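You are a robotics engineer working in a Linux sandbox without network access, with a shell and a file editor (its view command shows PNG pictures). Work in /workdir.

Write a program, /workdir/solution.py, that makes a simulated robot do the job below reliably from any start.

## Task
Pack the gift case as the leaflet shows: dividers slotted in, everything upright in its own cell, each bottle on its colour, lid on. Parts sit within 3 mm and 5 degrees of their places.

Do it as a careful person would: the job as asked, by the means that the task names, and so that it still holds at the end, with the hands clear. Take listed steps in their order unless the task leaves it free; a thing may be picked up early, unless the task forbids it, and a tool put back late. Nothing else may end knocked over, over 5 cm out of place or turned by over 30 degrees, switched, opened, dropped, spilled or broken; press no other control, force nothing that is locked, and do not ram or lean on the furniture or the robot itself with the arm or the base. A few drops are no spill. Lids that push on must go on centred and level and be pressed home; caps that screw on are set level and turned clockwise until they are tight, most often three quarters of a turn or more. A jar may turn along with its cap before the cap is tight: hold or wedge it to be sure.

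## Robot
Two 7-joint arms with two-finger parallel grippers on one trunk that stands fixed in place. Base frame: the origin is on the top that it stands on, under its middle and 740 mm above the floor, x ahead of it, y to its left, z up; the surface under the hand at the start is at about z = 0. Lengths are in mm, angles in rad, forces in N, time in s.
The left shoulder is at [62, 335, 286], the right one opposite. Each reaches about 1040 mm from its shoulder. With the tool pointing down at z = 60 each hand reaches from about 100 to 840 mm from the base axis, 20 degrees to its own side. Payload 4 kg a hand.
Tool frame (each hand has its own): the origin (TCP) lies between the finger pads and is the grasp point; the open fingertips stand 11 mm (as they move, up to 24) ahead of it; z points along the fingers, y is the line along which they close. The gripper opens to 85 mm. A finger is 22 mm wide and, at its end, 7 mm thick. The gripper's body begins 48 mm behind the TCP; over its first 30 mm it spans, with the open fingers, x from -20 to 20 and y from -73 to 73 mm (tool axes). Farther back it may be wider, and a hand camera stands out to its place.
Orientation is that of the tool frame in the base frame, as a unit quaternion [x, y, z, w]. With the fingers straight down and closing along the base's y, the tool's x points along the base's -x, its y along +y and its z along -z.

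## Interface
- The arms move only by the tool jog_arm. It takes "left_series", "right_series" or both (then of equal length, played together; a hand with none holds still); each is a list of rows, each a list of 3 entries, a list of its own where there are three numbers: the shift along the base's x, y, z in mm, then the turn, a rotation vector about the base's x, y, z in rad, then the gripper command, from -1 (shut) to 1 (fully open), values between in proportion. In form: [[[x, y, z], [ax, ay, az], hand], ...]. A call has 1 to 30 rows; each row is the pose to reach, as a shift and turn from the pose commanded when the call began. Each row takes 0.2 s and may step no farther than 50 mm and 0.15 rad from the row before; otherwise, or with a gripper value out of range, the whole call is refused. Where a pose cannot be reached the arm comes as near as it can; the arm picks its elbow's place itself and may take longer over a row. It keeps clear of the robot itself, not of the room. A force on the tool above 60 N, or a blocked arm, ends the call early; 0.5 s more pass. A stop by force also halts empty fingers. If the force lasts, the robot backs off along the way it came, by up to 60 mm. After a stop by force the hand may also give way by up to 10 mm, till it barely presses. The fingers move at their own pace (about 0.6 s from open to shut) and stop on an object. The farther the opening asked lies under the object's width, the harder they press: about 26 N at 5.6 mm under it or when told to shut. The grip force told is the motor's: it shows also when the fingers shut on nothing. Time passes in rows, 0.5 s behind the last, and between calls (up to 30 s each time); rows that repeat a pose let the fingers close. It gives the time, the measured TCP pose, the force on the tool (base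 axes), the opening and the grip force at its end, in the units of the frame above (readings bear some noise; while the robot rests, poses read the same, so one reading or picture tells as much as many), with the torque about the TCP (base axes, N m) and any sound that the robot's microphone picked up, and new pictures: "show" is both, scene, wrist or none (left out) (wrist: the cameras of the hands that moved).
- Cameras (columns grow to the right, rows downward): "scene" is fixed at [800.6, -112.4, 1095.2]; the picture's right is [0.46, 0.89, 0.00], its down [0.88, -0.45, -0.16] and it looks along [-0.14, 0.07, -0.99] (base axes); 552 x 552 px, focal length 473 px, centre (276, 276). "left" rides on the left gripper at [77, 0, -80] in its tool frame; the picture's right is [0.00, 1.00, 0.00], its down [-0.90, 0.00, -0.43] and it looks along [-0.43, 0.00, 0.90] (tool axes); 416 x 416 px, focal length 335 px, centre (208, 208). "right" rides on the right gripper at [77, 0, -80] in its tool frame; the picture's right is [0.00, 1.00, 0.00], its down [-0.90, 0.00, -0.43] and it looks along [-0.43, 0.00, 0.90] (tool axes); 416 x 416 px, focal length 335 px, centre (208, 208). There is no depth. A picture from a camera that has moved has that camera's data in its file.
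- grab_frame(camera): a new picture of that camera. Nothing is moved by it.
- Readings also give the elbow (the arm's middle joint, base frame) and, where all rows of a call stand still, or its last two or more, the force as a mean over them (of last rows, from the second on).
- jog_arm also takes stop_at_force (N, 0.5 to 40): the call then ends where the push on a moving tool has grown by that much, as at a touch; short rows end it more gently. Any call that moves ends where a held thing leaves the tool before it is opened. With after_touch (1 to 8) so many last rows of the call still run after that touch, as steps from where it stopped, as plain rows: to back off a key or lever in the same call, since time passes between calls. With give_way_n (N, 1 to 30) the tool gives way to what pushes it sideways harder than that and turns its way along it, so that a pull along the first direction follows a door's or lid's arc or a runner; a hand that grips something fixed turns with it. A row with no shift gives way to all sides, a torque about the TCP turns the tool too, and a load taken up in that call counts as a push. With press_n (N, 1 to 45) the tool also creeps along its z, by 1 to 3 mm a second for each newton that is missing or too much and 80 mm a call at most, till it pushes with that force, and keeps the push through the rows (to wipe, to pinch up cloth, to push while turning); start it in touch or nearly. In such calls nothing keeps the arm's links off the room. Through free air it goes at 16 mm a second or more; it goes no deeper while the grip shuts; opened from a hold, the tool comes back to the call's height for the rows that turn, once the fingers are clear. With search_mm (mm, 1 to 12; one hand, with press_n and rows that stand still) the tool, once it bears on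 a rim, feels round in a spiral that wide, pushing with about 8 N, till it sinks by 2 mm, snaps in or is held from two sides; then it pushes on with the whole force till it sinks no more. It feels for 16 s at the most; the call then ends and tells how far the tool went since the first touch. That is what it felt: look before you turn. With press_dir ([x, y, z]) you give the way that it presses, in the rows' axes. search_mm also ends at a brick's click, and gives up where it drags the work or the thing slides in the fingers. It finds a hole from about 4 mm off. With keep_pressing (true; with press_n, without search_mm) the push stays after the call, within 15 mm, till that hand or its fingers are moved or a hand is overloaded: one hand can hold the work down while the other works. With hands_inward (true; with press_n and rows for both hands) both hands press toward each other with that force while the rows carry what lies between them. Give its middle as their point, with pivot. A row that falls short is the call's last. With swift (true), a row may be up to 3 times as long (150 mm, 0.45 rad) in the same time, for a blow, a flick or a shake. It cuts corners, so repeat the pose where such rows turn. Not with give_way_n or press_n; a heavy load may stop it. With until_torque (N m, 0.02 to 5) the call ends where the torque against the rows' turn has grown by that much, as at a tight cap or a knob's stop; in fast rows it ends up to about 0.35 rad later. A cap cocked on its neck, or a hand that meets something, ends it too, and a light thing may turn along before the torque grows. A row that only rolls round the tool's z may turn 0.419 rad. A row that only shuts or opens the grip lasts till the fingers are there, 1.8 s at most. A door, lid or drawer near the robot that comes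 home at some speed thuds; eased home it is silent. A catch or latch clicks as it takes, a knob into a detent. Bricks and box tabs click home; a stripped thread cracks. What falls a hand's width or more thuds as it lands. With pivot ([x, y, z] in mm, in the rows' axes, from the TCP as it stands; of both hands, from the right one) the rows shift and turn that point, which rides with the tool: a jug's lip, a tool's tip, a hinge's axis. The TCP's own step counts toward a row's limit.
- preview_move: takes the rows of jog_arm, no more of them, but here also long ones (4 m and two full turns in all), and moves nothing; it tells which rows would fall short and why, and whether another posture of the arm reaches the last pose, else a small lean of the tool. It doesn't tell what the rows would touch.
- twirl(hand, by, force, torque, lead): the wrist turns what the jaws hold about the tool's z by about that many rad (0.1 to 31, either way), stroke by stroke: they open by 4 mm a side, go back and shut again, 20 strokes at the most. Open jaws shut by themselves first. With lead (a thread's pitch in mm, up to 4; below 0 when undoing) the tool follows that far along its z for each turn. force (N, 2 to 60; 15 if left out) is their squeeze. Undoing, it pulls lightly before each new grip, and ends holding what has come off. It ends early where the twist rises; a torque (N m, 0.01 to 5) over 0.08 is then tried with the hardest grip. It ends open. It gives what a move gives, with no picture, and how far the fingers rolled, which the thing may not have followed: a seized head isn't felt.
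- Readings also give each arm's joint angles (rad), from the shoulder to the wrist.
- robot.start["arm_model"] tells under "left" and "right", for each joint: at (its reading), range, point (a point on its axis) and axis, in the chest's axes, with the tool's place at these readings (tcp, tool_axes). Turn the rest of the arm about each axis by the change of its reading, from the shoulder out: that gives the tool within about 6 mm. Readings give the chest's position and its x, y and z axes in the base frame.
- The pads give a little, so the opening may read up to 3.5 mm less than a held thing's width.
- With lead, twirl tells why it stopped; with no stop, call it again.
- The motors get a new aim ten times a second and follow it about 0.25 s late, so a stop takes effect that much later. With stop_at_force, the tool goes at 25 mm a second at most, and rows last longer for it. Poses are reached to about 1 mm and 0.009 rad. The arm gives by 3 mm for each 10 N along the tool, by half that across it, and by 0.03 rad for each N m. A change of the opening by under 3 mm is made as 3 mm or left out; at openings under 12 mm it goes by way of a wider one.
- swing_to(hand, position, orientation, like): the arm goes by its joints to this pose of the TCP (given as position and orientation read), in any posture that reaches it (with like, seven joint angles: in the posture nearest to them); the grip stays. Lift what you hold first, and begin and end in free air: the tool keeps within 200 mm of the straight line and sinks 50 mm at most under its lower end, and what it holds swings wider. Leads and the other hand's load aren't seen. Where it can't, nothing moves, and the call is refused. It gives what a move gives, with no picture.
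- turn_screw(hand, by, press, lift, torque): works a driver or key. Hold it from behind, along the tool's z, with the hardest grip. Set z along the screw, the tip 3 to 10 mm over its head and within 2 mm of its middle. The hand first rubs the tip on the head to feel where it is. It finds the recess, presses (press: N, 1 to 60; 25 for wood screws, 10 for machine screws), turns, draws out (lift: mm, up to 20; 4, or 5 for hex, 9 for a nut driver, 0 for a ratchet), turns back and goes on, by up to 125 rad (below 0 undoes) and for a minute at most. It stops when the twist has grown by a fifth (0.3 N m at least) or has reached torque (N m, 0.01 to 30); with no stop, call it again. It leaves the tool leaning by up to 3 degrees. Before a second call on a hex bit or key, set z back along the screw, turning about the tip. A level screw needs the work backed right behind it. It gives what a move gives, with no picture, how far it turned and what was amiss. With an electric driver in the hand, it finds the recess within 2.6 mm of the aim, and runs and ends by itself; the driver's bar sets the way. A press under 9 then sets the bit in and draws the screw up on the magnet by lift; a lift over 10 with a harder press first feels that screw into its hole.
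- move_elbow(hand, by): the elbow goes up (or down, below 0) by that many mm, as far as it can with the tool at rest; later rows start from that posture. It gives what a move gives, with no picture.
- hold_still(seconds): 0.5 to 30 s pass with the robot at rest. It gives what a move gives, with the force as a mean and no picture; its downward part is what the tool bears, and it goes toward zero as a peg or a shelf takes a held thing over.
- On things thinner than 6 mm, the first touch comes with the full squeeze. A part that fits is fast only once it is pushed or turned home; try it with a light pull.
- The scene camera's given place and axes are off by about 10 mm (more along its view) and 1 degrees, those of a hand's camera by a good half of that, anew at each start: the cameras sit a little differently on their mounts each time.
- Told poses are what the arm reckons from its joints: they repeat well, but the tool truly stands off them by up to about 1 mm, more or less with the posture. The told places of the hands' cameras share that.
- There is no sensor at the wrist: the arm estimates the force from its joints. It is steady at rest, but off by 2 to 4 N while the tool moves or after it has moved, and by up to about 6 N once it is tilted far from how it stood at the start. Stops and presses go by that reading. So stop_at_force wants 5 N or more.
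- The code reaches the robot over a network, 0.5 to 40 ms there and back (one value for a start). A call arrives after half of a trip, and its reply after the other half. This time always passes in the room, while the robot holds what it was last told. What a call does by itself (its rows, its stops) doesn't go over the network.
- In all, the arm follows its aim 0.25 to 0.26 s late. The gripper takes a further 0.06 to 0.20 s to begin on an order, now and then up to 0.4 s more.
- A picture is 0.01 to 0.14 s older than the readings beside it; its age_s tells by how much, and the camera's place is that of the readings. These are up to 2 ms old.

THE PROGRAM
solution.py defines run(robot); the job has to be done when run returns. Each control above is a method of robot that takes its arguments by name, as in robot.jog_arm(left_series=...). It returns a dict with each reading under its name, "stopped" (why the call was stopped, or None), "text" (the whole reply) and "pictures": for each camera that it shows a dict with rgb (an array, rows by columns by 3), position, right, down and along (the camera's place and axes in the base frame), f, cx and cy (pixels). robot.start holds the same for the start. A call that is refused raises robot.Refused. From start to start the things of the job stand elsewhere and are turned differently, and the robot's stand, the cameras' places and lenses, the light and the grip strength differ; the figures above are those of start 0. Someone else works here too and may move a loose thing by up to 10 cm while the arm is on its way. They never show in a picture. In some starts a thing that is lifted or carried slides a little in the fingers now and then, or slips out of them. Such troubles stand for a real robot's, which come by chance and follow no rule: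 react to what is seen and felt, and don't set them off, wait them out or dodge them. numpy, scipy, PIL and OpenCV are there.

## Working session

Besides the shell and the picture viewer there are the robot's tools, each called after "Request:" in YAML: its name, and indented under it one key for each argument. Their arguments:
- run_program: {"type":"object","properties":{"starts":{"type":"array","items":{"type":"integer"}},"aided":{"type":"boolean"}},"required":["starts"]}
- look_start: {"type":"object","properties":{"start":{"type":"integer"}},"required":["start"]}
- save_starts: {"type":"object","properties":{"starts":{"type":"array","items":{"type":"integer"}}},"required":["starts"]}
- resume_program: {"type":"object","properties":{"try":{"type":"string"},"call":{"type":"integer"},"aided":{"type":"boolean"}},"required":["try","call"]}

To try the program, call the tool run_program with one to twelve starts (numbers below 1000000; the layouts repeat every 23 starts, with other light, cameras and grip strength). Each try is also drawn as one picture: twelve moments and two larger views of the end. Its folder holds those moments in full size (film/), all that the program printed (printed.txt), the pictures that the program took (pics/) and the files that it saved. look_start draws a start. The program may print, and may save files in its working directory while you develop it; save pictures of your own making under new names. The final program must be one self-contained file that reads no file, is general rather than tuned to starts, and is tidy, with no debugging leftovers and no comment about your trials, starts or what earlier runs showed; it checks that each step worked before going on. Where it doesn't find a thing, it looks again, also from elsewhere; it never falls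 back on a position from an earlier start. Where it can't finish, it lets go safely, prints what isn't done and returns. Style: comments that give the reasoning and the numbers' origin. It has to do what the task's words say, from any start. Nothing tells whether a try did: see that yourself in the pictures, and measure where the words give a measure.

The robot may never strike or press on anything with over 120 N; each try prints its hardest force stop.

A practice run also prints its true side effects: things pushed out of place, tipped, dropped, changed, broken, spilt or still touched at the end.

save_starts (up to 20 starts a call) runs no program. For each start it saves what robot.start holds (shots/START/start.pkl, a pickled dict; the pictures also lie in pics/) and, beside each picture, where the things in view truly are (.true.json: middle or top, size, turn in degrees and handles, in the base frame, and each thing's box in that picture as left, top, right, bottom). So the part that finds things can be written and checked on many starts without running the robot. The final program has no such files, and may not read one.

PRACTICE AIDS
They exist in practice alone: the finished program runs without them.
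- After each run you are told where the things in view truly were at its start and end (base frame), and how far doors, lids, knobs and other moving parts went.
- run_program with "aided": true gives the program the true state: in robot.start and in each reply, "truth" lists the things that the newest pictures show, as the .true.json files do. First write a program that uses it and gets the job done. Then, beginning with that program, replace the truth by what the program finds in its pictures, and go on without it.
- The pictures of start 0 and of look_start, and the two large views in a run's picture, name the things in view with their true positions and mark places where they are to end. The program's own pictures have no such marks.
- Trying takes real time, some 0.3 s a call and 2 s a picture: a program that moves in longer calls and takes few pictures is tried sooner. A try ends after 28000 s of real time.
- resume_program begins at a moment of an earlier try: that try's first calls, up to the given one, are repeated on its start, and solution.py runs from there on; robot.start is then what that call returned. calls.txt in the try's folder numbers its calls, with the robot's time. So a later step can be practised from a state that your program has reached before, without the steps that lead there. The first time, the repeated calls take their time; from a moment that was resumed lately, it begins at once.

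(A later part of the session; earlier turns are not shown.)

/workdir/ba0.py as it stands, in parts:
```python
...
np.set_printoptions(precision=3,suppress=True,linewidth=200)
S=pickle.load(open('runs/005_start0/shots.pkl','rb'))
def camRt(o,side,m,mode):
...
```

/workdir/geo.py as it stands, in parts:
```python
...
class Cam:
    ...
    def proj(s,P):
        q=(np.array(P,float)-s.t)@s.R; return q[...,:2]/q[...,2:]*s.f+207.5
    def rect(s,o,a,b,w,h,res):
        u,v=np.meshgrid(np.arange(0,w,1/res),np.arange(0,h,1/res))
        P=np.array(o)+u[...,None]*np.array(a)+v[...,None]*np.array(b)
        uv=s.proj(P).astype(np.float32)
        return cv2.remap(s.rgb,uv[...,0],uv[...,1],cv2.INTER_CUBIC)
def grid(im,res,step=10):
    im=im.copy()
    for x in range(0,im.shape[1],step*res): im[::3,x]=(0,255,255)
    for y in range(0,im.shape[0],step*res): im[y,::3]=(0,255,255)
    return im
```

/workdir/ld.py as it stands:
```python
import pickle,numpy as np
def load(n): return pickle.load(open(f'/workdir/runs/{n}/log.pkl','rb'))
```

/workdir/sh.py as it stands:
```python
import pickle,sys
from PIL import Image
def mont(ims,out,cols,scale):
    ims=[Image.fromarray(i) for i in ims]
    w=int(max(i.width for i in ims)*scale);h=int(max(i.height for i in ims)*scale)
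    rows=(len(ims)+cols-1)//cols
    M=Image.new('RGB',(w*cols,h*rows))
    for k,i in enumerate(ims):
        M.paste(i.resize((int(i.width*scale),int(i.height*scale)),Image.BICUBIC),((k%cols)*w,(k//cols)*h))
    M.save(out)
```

View /workdir/v/a.png

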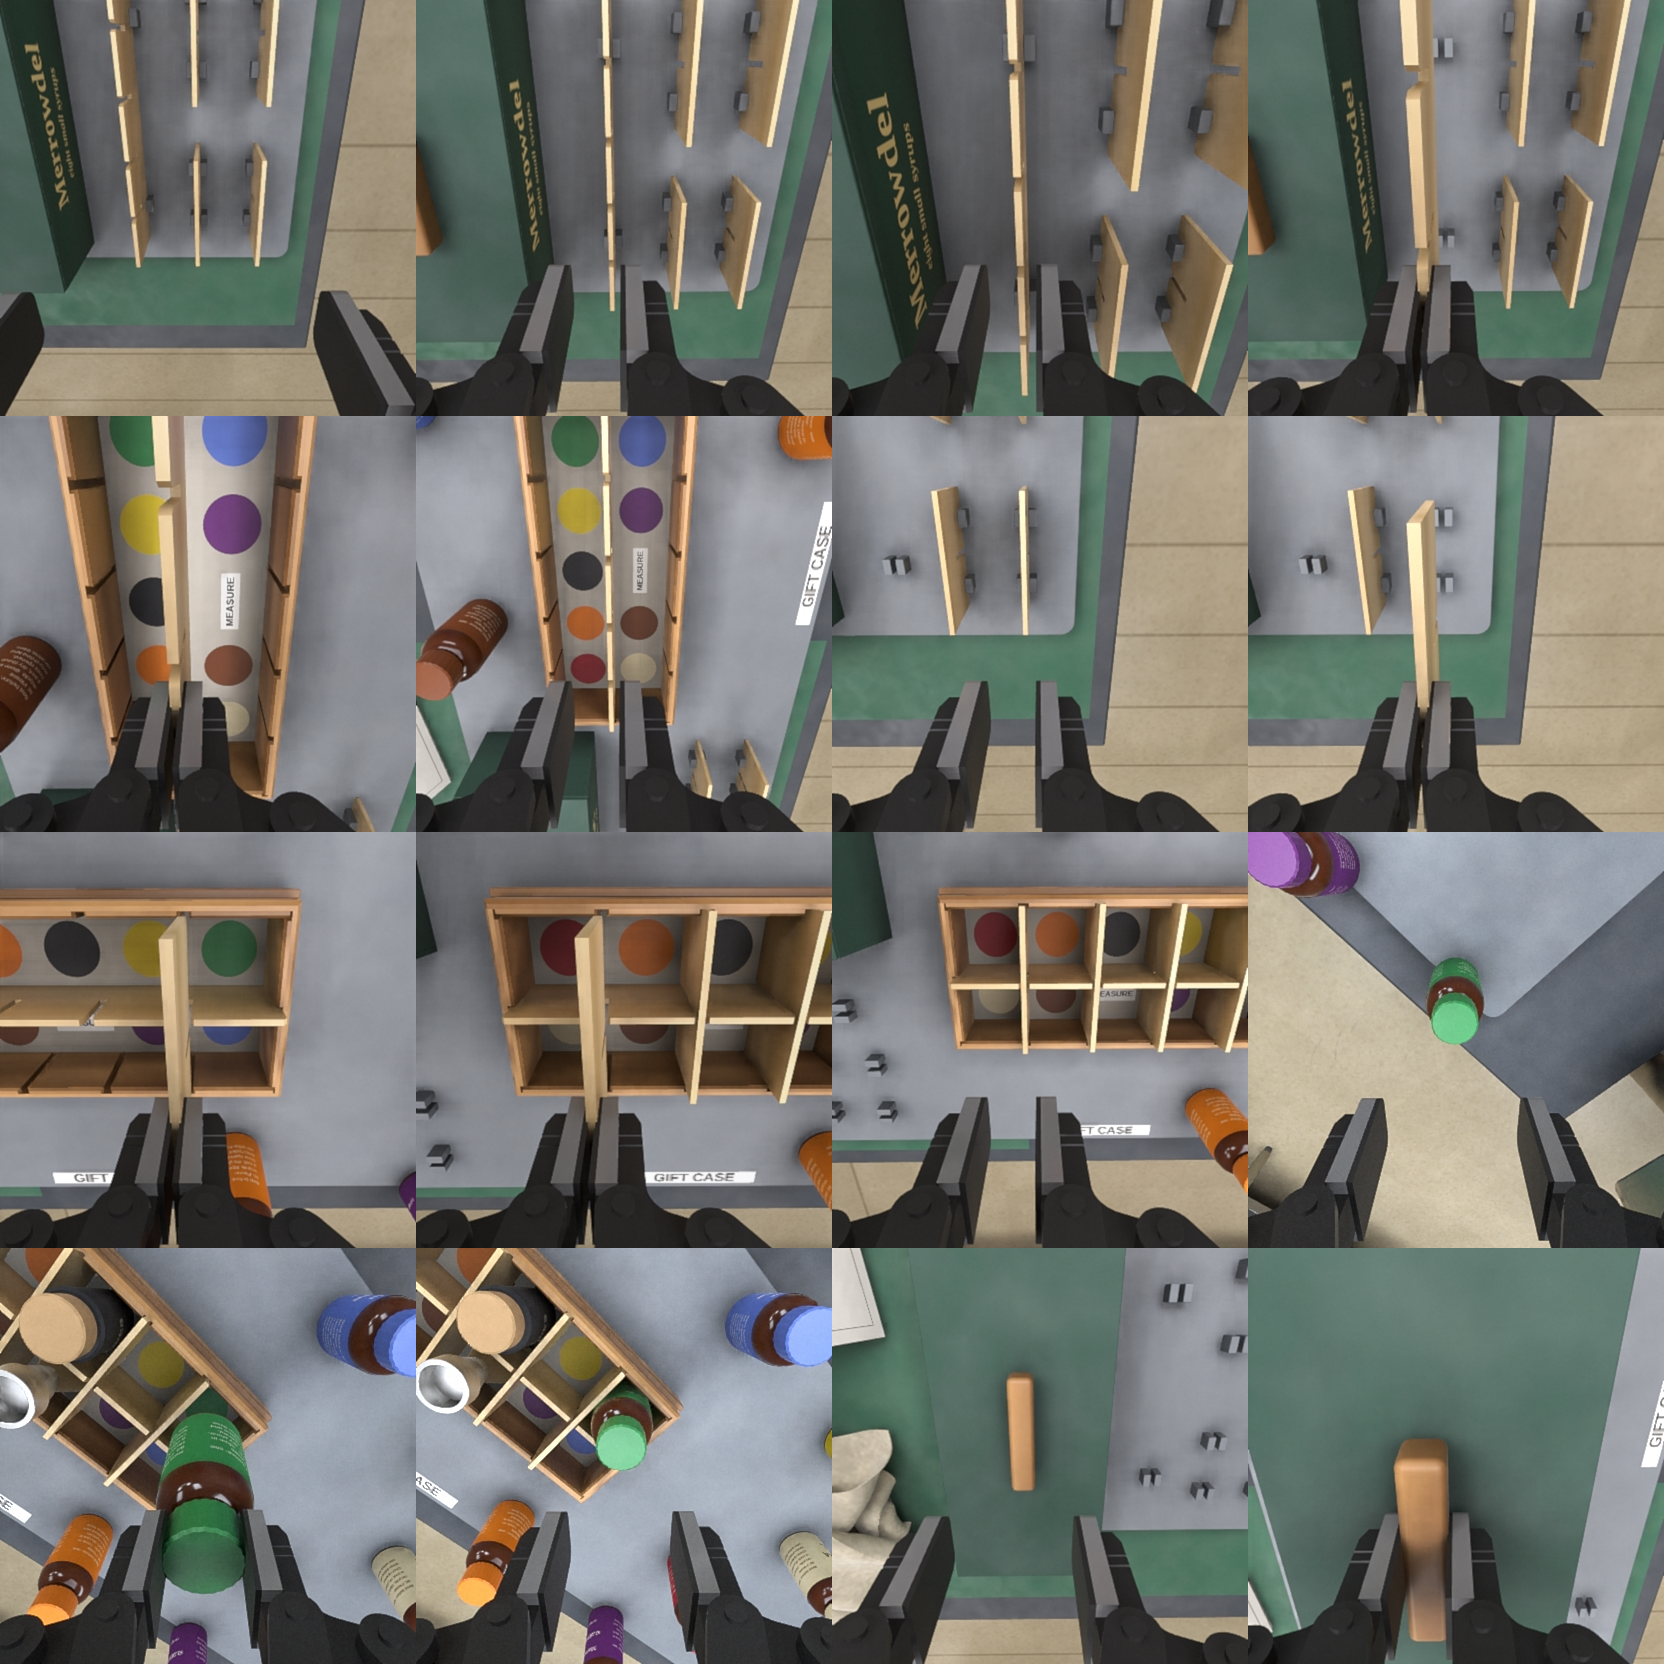

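```bash
cd /workdir && cat solution.py | sed -n 40,100p; cut -c1-200 runs/009_start1/printed.txt | head -70; python -c "
import pickle
S=pickle.load(open('runs/006_start0/shots.pkl','rb')); print(type(S), list(S)[:30] if isinstance(S,dict) else len(S))"
```

```text
        e=(s.rot*s.R.inv()).as_rotvec()
        if tag: P_(tag,s.side[0],o['t'],s.p,s.pos-s.p,e*1000,'F',o[s.side+'_force'],'w',o[s.side+'_width'],o[s.side+'_grip_force'],o['stopped'] or '',[l for l in o['text'].split('\n') if 'sound' in l or 'short' in l[:60] and 'divider' not in l] or '')
        if o['stopped'] or np.linalg.norm(s.pos-s.p)>2.5: s.p=s.pos
        if show: LOG.append((tag,s.side,dict(o)))
        return o
def run(robot):
    R=Arm(robot,'right'); H=np.pi/2
    T=robot.start['truth']
    ld=np.array([t for t in T if 'long' in t['name']][0]['centre']); C=ld[:2]+[-35,290]
    def settle(p):
        for k in range(3):
            e=np.array(p)-R.pos
            if abs(e[:2]).max()<0.2: break
            R.go(R.p+e*[1,1,0])
    def trials(t,offs):
        for o in offs:
            p=t+o
            R.go([*p,125]); settle([*p,125]); a=R.pos
            r=R.go(R.p-[0,0,10],step=0.5,stop_at_force=8)
            P_('off',o,'start',a[:2]-t,'end',R.pos-[*t,64],'F',r['right_force'],'STOP' if r['stopped'] else '')
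            R.go(R.p*[1,1,0]+[0,0,125],step=5)
    R.go([*ld[:2],200],-H,w=16); R.go([*ld[:2],90]); settle([*ld[:2],90]); R.go(R.p-[0,0,18],step=10); R.go(w=0,extra=2); P_('grip',R.pos)
    R.go([*ld[:2],200]); R.go([*C,200]); R.go([*C,125]); settle([*C,125]); R.go(R.p-[0,0,15],step=1); R.go(R.p-[0,0,33],step=3); R.go(w=16,extra=2); R.go([*C,200])
    d=ld[:2]+[50,65]
    R.go([*d,200]); R.go([*d,90]);  settle([*d,90]); R.go(R.p-[0,0,18],step=10); R.go(w=0,extra=2); P_('grip',R.pos-[*d,0]); R.go([*d,200])
    t=C+[0,22.5]
    R.go([*t,200],0); R.go([*t,125],show='wrist')
    trials(t,[(0,y) for y in (0,0.5,1,1.5,2,-0.5,-1,-1.5,-2)]+[(x,0) for x in (0.5,1,1.5,2,2.5,-0.5,-1,-1.5,-2,-2.5)]+[(0,0)])
    o=R.go([*t,125],show='wrist'); P_([x for x in o['truth'] if 'div' in x['name']])
    settle([*t,125]); R.go(R.p-[0,0,12],step=1); R.go(R.p*[1,1,0]+[0,0,96],step=3,tag='in'); R.go(w=12,extra=2); o=R.go([*t,130],show='wrist');  P_([x for x in o['truth'] if 'div' in x['name']])
    R.go(w=0,extra=2); R.go([*t,100]); R.go([*t,88],step=1,stop_at_force=8,tag='press')
    # is the case loose? push its end wall gently from outside
    R.go([*t,150]); R.go([C[0],C[1]-145,150]); R.go([C[0],C[1]-145,70],tag='beside'); R.go([C[0],C[1]-120,70],step=1,stop_at_force=20,tag='push')
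    R.go([C[0],C[1]-145,70]); o=R.go([C[0],C[1]-145,200],show='wrist'); P_([x for x in o['truth'] if 'div' in x['name'] or 'case' in x['name']])
<class 'dict'> ['g0', 'g1', 'g2', 'g3', 'b0', 'b1', 'b2', 'b3', 'b4', 'l0', 'l1', 'l2', 'l3', 'd0', 'd1', 'f0', 'f1', 'f2', 'f3', 'f4', 'f5']
```

```bash
cd /workdir && ls runs/009_start1; cut -c1-220 runs/009_start1/*.txt | grep -v jog_arm | head -50; python -c "
import pickle
from sh import mont
S=pickle.load(open('runs/006_start0/shots.pkl','rb'))
ims=[list(S[k]['pictures'].values())[0]['rgb'] for k in ('g0','g1','g2','g3','d0','d1')]
mont(ims,'v/a.png',3,1.5)"
```

```text
calls.txt
film
film.png
log.txt
pics
printed.txt
solution.py
grip [ 559.6 -269.6   72.2]
grip [ 0.4  0.5 71.1]
off (0, 0) start [-0.2  0.1] end [ 0.3  0.  50.7] F [-0.3, 0.9, 0.9] 
off (0, 0.5) start [0.4 0.8] end [ 0.3  0.4 50.2] F [-0.7, 1.2, 1.2] 
off (0, 1) start [0.8 1. ] end [ 0.5  0.9 55.5] F [-0.4, 0.9, 0.6] STOP
off (0, 1.5) start [0.5 0.7] end [-0.2  0.9 54.8] F [-1.0, 0.2, 1.3] STOP
off (0, 2) start [-0.7  2.4] end [ 0.1  2.  55.1] F [0.4, -1.2, 6.8] 
off (0, -0.5) start [-0.7 -0.7] end [-0.2 -0.1 55.4] F [0.9, 1.2, 0.6] STOP
off (0, -1) start [ 0.2 -1.4] end [-0.2 -0.8 55.3] F [0.2, -0.2, 1.1] STOP
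off (0, -1.5) start [-0.1 -1.6] end [ 0.1 -1.1 55.5] F [1.0, 0.3, 0.4] STOP
off (0, -2) start [ 0.1 -1.9] end [ 0.3 -1.4 55.2] F [-1.8, -0.4, 7.5] 
off (0.5, 0) start [0.5 0. ] end [ 0.   0.  55.5] F [0.3, 0.3, 1.8] STOP
off (1, 0) start [ 0.8 -0.6] end [ 0.2 -0.4 55.1] F [0.0, 0.2, 1.0] STOP
off (1.5, 0) start [1.4 0.4] end [ 1.   0.5 55.6] F [1.1, 0.4, 0.5] STOP
off (2, 0) start [1.2 0.3] end [ 0.7  0.1 54.6] F [-1.2, -0.3, 7.1] 
off (2.5, 0) start [2.4 0.1] end [ 2.2  0.  54.6] F [1.6, 0.7, 1.2] STOP
off (-0.5, 0) start [-0.4  0.6] end [-0.3  0.7 53.9] F [-1.1, 0.7, 5.5] 
off (-1, 0) start [-0.8  0.5] end [-0.3  0.5 53.9] F [-0.9, -1.4, 5.4] 
off (-1.5, 0) start [-1.8 -0.3] end [-1.3  0.3 52.8] F [1.6, 1.4, 4.4] 
off (-2, 0) start [-1.6 -0.1] end [-2.5 -0.2 52. ] F [0.4, 1.2, 3.3] 
off (-2.5, 0) start [-2.8 -0.2] end [-2.9  0.1 51.5] F [1.1, -0.2, 1.1] 
off (0, 0) start [0.1 0.3] end [ 0.1  0.2 53.2] F [-0.7, 0.3, 4.2] 
[{'name': 'long divider', 'centre': [525.0, 20.0, 42.0], 'size': [227.0, 3.0, 56.0], 'yaw': 90.0, 'tilt': 0, 'foot_top_z': [14.0, 70.0]}, {'name': 'short divider', 'centre': [660.0, -335.0, 36.0], 'size': [92.0, 3.0, 56.
in r 206.8 [524.9  42.9  96. ] [-3.   0.8  5.9] [4. 0. 2.] F [-7.9, -1.8, 15.7] w 3.2 25.2  
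[{'name': 'long divider', 'centre': [526.0, 21.0, 42.0], 'size': [227.0, 3.0, 56.0], 'yaw': 90.0, 'tilt': 0, 'foot_top_z': [14.0, 70.0]}, {'name': 'short divider', 'centre': [660.0, -335.0, 36.0], 'size': [92.0, 3.0, 56.
press r 216.1 [525.   42.5  88. ] [ 1.8  0.9 10. ] [  6. -20.   2.] F [-1.2, -0.2, 0.6] w 2.7 24.8 stopped in row 21 (right hand): the force on the tool changed by as much as was asked; the commanded pose now lies on the
beside r 219.4 [ 525. -125.   70.] [2.4 0.1 2.4] [  6. -22.   0.] F [3.6, -0.5, 7.2] w 2.7 25.0  
push r 225.1 [ 525. -100.   70.] [-0.4 -4.2 -1. ] [  2. -22.  -4.] F [0.6, -8.0, 5.6] w 2.7 24.7  
[{'name': 'long divider', 'centre': [526.0, 29.0, 42.0], 'size': [227.0, 3.0, 56.0], 'yaw': 90.0, 'tilt': 0, 'foot_top_z': [14.0, 70.0]}, {'name': 'short divider', 'centre': [660.0, -335.0, 36.0], 'size': [92.0, 3.0, 56.
```

View /workdir/v/a.png

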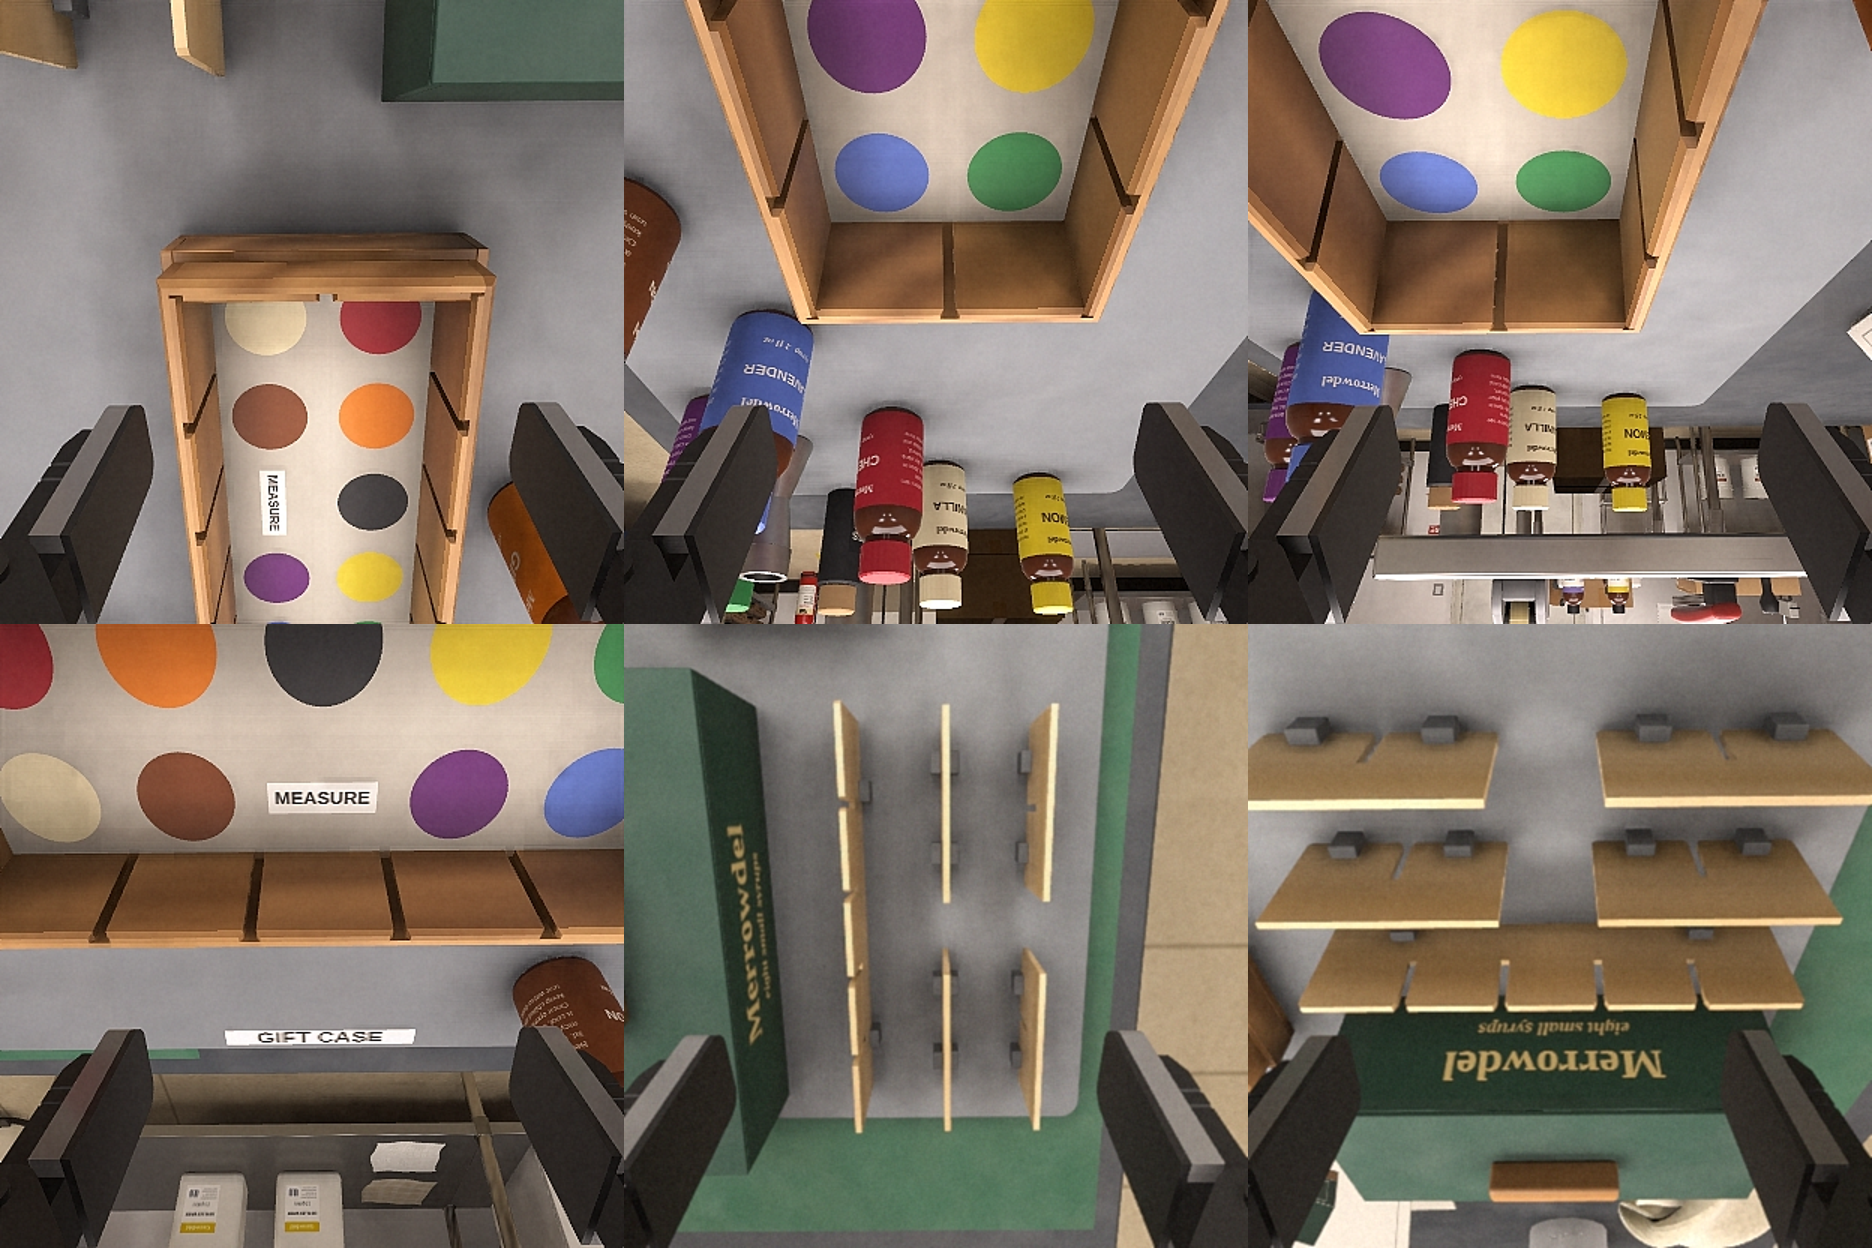

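```bash
cd /workdir && python -c "
import pickle,cv2,numpy as np
from geo import *
from sh import mont
S=pickle.load(open('runs/006_start0/shots.pkl','rb'))
o=S['d1']; side=list(o['pictures'])[0]; c=Cam(o,side)
print(side,c.t)
a=c.rect([661.5,-440,70],[0,1,0],[0,0,-1],250,70,6)
b=c.rect([561.5,-440,70],[0,1,0],[0,0,-1],250,70,6)
o=S['g3']; side=list(o['pictures'])[0]; c=Cam(o,side); print(c.t)
d=c.rect([525+43.5,-30-125,70],[0,1,0],[0,0,-1],250,70,6)
cv2.imwrite('v/a.png',np.vstack([grid(a,6),grid(b,6),grid(d,6)])[...,::-1])
"
```

```text
right [ 735.41 -325.81  208.76]
[468.42 -34.38 166.5 ]
```

View /workdir/v/a.png

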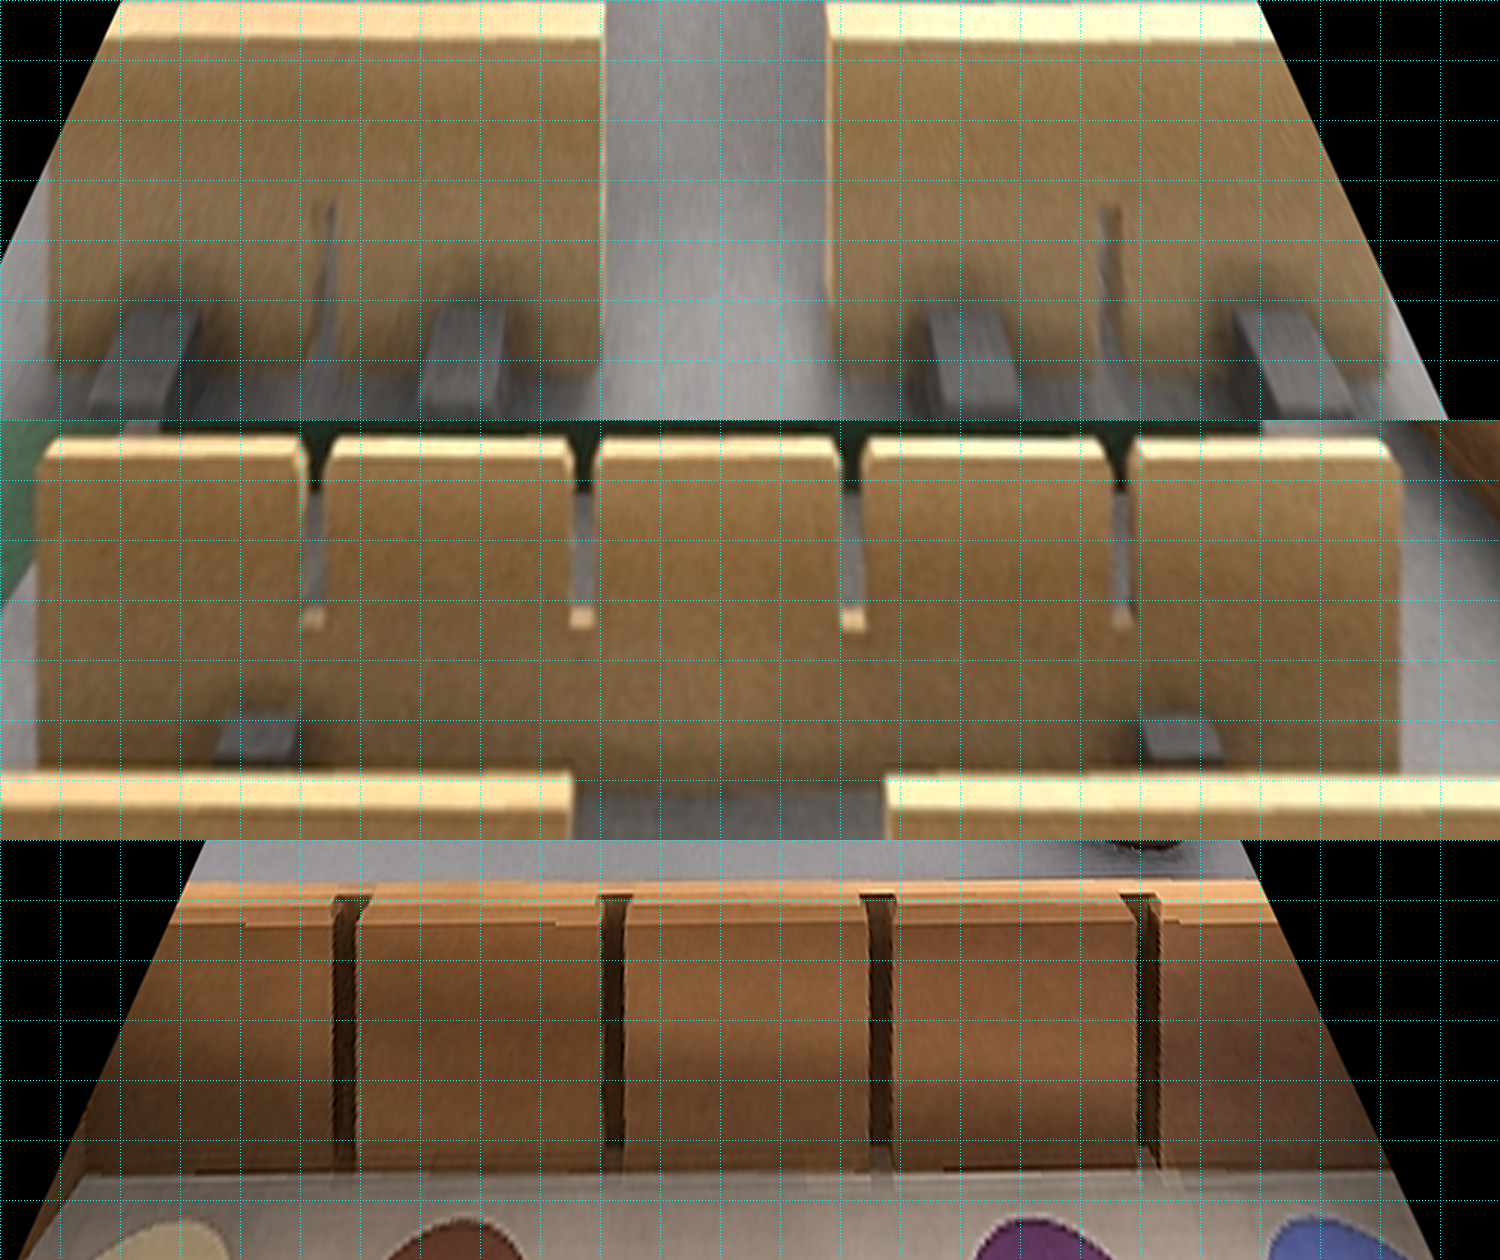

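```bash
cd /workdir
cat > xs.py <<'E'
import pickle,numpy as np,cv2
from geo import *
from scipy.ndimage import map_coordinates,gaussian_filter
S=pickle.load(open('runs/005_start0/shots.pkl','rb')); S2=pickle.load(open('runs/006_start0/shots.pkl','rb'))
cams=[Cam(o,s) for o in list(S.values())+list(S2.values()) for s in o['pictures'] if s!='scene']
def section(o,a,b,ur,zr,ts,cams,res=16):
    u,z=np.meshgrid(np.arange(*ur,1/res),np.arange(zr[1],zr[0],-1/res)); acc=np.zeros(u.shape)
    for c in cams:
        im=c.rgb.astype(np.float32)
        P=np.array(o)+u[...,None]*np.array(a)+z[...,None]*[0,0,1.]
        s=0;n=0
        for t in ts:
            uv=c.proj(P+t*np.array(b)).astype(np.float32)
            if ((P[0,0]+t*np.array(b)-c.t)@c.R[:,2])<20 or uv.min()<2 or uv[...,0].max()>413 or uv[...,1].max()>285: continue
            s=s+cv2.remap(im,uv[...,0],uv[...,1],cv2.INTER_CUBIC); n+=1
        if n<3: continue
        s=cv2.GaussianBlur(s/n,(0,0),2)
        g=np.sqrt((cv2.Sobel(s,-1,1,0)**2+cv2.Sobel(s,-1,0,1)**2).sum(-1))
        acc+=np.minimum(g,60)**1.0
    acc=(255*(acc/acc.max())**1.5).astype(np.uint8)
    im=np.dstack([acc]*3)
    for x in np.arange(np.ceil(ur[0]/5)*5,ur[1],5): im[::6,int((x-ur[0])*res)]=(0,255,255); cv2.putText(im,str(int(x)),(int((x-ur[0])*res)+2,14),0,.45,(255,255,0))
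    for zz in np.arange(np.ceil(zr[0]/5+.01)*5,zr[1],5): im[int((zr[1]-zz)*res),::6]=(0,255,255); cv2.putText(im,str(int(zz)),(2,int((zr[1]-zz)*res)-2),0,.45,(255,255,0))
    return im
ts=[t for t in np.arange(-100,101,5.) if abs((t%45)-22.5)>6]
C=[525,-30,0]
ims=[section(C,[1,0,0],[0,1,0],(36,60),(4,66),ts,cams),section(C,[-1,0,0],[0,1,0],(36,60),(4,66),ts,cams),
section(C,[0,1,0],[1,0,0],(104,128),(4,66),[t for t in np.arange(-38,39,4.) if abs(t)>6],cams),section(C,[0,-1,0],[1,0,0],(104,128),(4,66),[t for t in np.arange(-38,39,4.) if abs(t)>6],cams)]
cv2.imwrite('v/a.png',np.hstack(ims)[...,::-1])
E
python xs.py
```

```text
Traceback (most recent call last):
  File "/workdir/xs.py", line 5, in <module>
    cams=[Cam(o,s) for o in list(S.values())+list(S2.values()) for s in o['pictures'] if s!='scene']
          ~~~^^^^^
  File "/workdir/geo.py", line 10, in __init__
    p=np.array(o[side+'_position'])+Rc@M.T@np.array([77,0,-80.])
               ~^^^^^^^^^^^^^^^^^^
KeyError: 'left_position'
```

View /workdir/v/a.png

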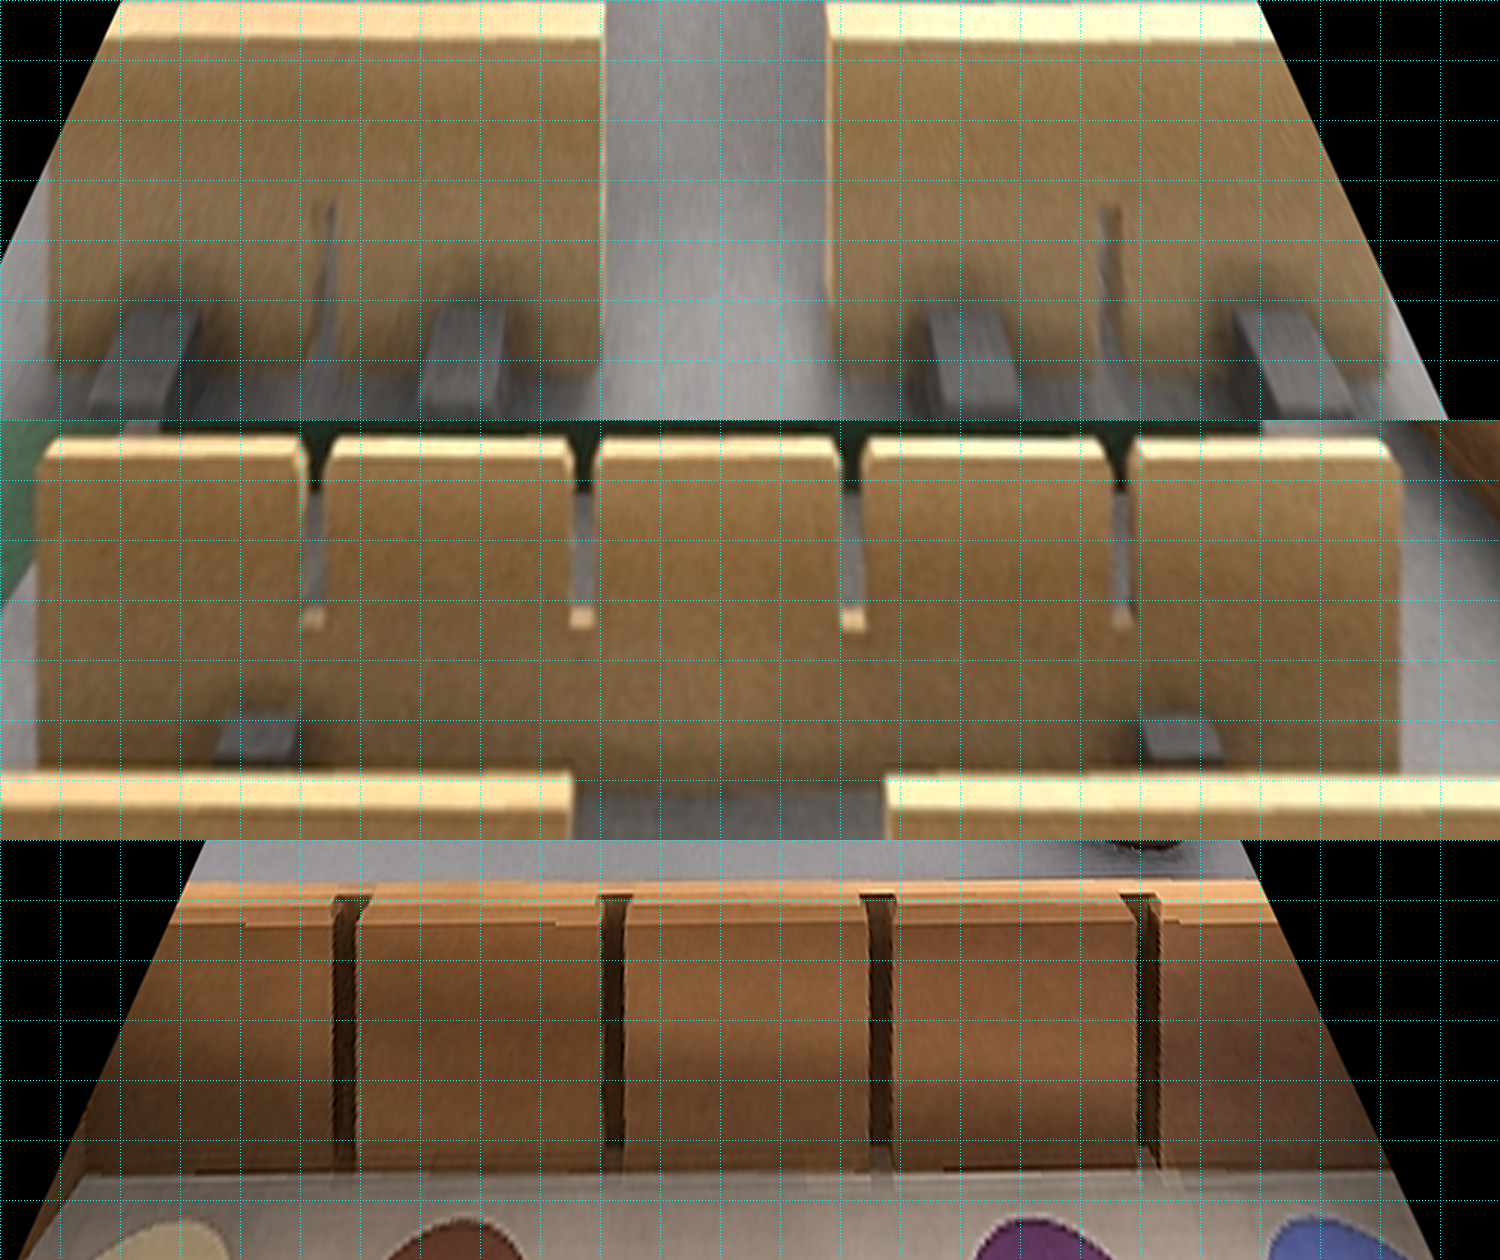

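```bash
mkdir -p /workdir/src && cd /workdir && cat > src/10_geometry.py <<'E'
import numpy as np
import cv2
from scipy.optimize import linear_sum_assignment
from scipy.spatial.transform import Rotation

# ------------------------------------------------------------------------------------------
# Poses: 4 x 4 matrices, in mm and rad
# ------------------------------------------------------------------------------------------

UP = np.array([0.0, 0.0, 1.0])


def pose(place=(0, 0, 0), turn=(0, 0, 0)):
    """A pose from a place and a turn, given as a rotation vector or a matrix."""
    turn = np.array(turn, float)
    result = np.eye(4)
    result[:3, :3] = turn if turn.ndim == 2 else cv2.Rodrigues(turn)[0]
    result[:3, 3] = place
    return result


def upright(x, y, z=0.0, yaw=0.0):
    return pose((x, y, z), (0, 0, yaw))


def inverse(frame):
    return pose(-frame[:3, 3] @ frame[:3, :3], frame[:3, :3].T)


def carry(frame, points):
    """Points given in a frame, expressed in that frame's parent."""
    return np.asarray(points, float) @ frame[:3, :3].T + frame[:3, 3]


def place_of(frame):
    return frame[:3, 3].copy()


def yaw_of(frame):
    return np.arctan2(frame[1, 0], frame[0, 0])


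def turn_between(start, end):
    """The rotation vector, in base axes, that turns one frame's axes into the other's."""
    return Rotation.from_matrix(end[:3, :3] @ start[:3, :3].T).as_rotvec()


def raised(frame, by):
    return pose(by * UP) @ frame


def wrap(angle, period=2 * np.pi):
    return (angle + period / 2) % period - period / 2


def unit(vectors):
    return vectors / (np.linalg.norm(vectors, axis=-1, keepdims=True) + 1e-12)

E
cat > src/20_shapes.py <<'E'

# ------------------------------------------------------------------------------------------
# Shapes: the edges that a camera can see of a thing, and the solids that hide other edges
# ------------------------------------------------------------------------------------------

def line(start, end, step=3.0):
    """Samples along an edge: rows of a point and the edge's direction there."""
    start, end = np.array(start, float), np.array(end, float)
    count = max(2, round(np.linalg.norm(end - start) / step))
    points = start + np.outer((np.arange(count) + 0.5) / count, end - start)
    return np.hstack([points, np.tile(unit(end - start), (count, 1))])


def circle(x, y, z, radius, count=32):
    angle = np.arange(count) * 2 * np.pi / count
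    cos, sin = np.cos(angle), np.sin(angle)
    return np.c_[x + radius * cos, y + radius * sin, 0 * cos + z, -sin, cos, 0 * cos]


def rectangle(half_x, half_y, z, step=3.0):
    corners = [(-half_x, -half_y, z), (half_x, -half_y, z), (half_x, half_y, z), (-half_x, half_y, z)]
    return np.vstack([line(corners[k - 1], corners[k], step) for k in range(4)])


def moved(frame, edges):
    return np.hstack([carry(frame, edges[:, :3]), edges[:, 3:] @ frame[:3, :3].T])


class Box:
    """A solid between two corners of a frame."""

    def __init__(self, low, high, frame=np.eye(4)):
        self.low, self.high, self.frame = np.minimum(low, high), np.maximum(low, high), frame

    def within(self, frame):
        return Box(self.low, self.high, frame @ self.frame)

    def span(self, start, step):
        """Where lines start + t * step, in the box's own frame, enter and leave it."""
        step = np.where(abs(step) < 1e-9, 1e-9, step)
        one, other = (self.low - start) / step, (self.high - start) / step
        return np.minimum(one, other).max(1), np.maximum(one, other).min(1)

    def hides(self, points, eye):
        """Whether the sight lines run through the solid for more than a graze (1 mm)."""
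        own = inverse(self.frame)
        start = carry(own, points)
        enter, leave = self.span(start, unit(carry(own, eye) - start))
        return np.minimum(leave, np.linalg.norm(points - eye, axis=1)) - np.maximum(enter, 0) > 1.0


class Cylinder(Box):
    """A solid round a frame's z axis."""

    def __init__(self, radius, bottom, top, frame=np.eye(4)):
        super().__init__((-radius, -radius, bottom), (radius, radius, top), frame)

    def within(self, frame):
        return Cylinder(self.high[0], self.low[2], self.high[2], frame @ self.frame)

    def span(self, start, step):
        enter, leave = super().span(start, step)
        a = (step[:, :2] ** 2).sum(1) + 1e-12
        middle = -(start[:, :2] * step[:, :2]).sum(1) / a
        square = middle ** 2 - ((start[:, :2] ** 2).sum(1) - self.high[0] ** 2) / a
        half = np.sqrt(np.maximum(square, 0))
        return np.maximum(enter, middle - half), np.minimum(leave, middle + half)


class Shape:
    """A rigid thing in its own frame."""

    def __init__(self, edges, solids=()):
        self.edges, self.solids = np.vstack(edges), list(solids)

    def within(self, frame):
        return Shape([moved(frame, self.edges)], [solid.within(frame) for solid in self.solids])

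    def __add__(self, other):
        return Shape([self.edges, other.edges], self.solids + other.solids)

E
python - <<'E'
from ld import *
from scipy.spatial.transform import Rotation as Rot
M=np.array([[0,1,0],[-0.9022,0,-0.4314],[-0.4314,0,0.9022]]).T
for n in ('008_start1','008_start8'):
    L=load(n); d={'left':[],'right':[]}
    for t,s,o in L:
        c=o['pictures'][s]; R=np.array([c['right'],c['down'],c['along']]).T
        d[s].append((Rot.from_quat(o[s+'_orientation']).inv()*Rot.from_matrix(R@M.T)).as_rotvec())
    for s in d: print(n,s,np.mean(d[s],0).round(4),np.std(d[s],0).round(4),c['f'],c['cx'],c.keys())
print(o['text'][:1800])
print([k for k in o])
for t,s,o in L:
    if o['stopped']: print(o['stopped']); break
E
grep -h "stopped in" runs/008_start1/printed.txt | head -2
```

```text
008_start1 left [-0.0006  0.001   0.0001] [0.0008 0.0009 0.0009] 334.8 208.0 dict_keys(['position', 'right', 'down', 'along', 'f', 'cx', 'cy', 'age_s', 'rgb'])
008_start1 right [-0.0002  0.0019  0.0006] [0.0008 0.0008 0.0008] 334.8 208.0 dict_keys(['position', 'right', 'down', 'along', 'f', 'cx', 'cy', 'age_s', 'rgb'])
008_start8 left [ 0.0003 -0.0003 -0.001 ] [0.0009 0.001  0.0005] 334.8 208.0 dict_keys(['position', 'right', 'down', 'along', 'f', 'cx', 'cy', 'age_s', 'rgb'])
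008_start8 right [-0.001   0.0011 -0.0009] [0.0011 0.0009 0.0008] 334.8 208.0 dict_keys(['position', 'right', 'down', 'along', 'f', 'cx', 'cy', 'age_s', 'rgb'])
t: 465.6
left_position: [480.3, 379.8, 328.7]
left_orientation: [-0.002, 1.0, -0.001, 0.001]
left_force: [-0.4, 0.8, 1.7]
left_torque: [-0.27, -0.17, -0.03]
left_width: 36.7
left_grip_force: 0.0
left_joint angles: [-0.836, 0.485, -1.143, 1.443, 0.438, 1.489, 2.84]
left_elbow: [180.9, 478.0, 661.0]
right_position: [524.1, 20.7, 248.9]
right_orientation: [0.708, 0.707, 0.001, 0.001]
right_force: [0.4, 1.0, -1.9]
right_torque: [-0.18, 0.0, 0.06]
right_width: 40.3
right_grip_force: 0.0
right_joint angles: [0.377, 0.777, -0.628, 1.012, 0.429, 1.466, 0.667]
right_elbow: [333.9, -228.9, 588.0]
right joints allow a turn about the tool's z of: [4.189, -2.618]
chest position: [0.0, 0.0, 285.6]
chest axes: [[1.0, 0.0, 0.0], [0.0, 1.0, 0.0], [0.0, 0.0, 1.0]]
['stopped', 'text', 't', 'left_position', 'left_orientation', 'left_force', 'left_torque', 'left_width', 'left_grip_force', 'left_joint angles', 'left_elbow', 'right_position', 'right_orientation', 'right_force', 'right_torque', 'right_width', 'right_grip_force', 'right_joint angles', 'right_elbow', "right joints allow a turn about the tool's z of", 'chest position', 'chest axes', 'truth', 'pictures']
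enter r 124.0 [540.6  42.5 112. ] [0.3 0.4 8. ] [-2.  2.  4.] F [0.4, 0.8, 1.1] w 2.7 24.8 stopped in row 26 (right hand): the force on the tool changed by as much as was asked; the commanded pose now lies on the row's line, as far along as the tool got 
seat r 125.5 [540.6  42.5  77. ] [ 0.   0.7 42.8] [-4. -4.  2.] F [0.8, 0.8, 0.9] w 2.7 24.1 stopped in row 5 (right hand): the force on the tool changed by as much as was asked; the commanded pose now lies on the row's line, as far along as the tool got 
```

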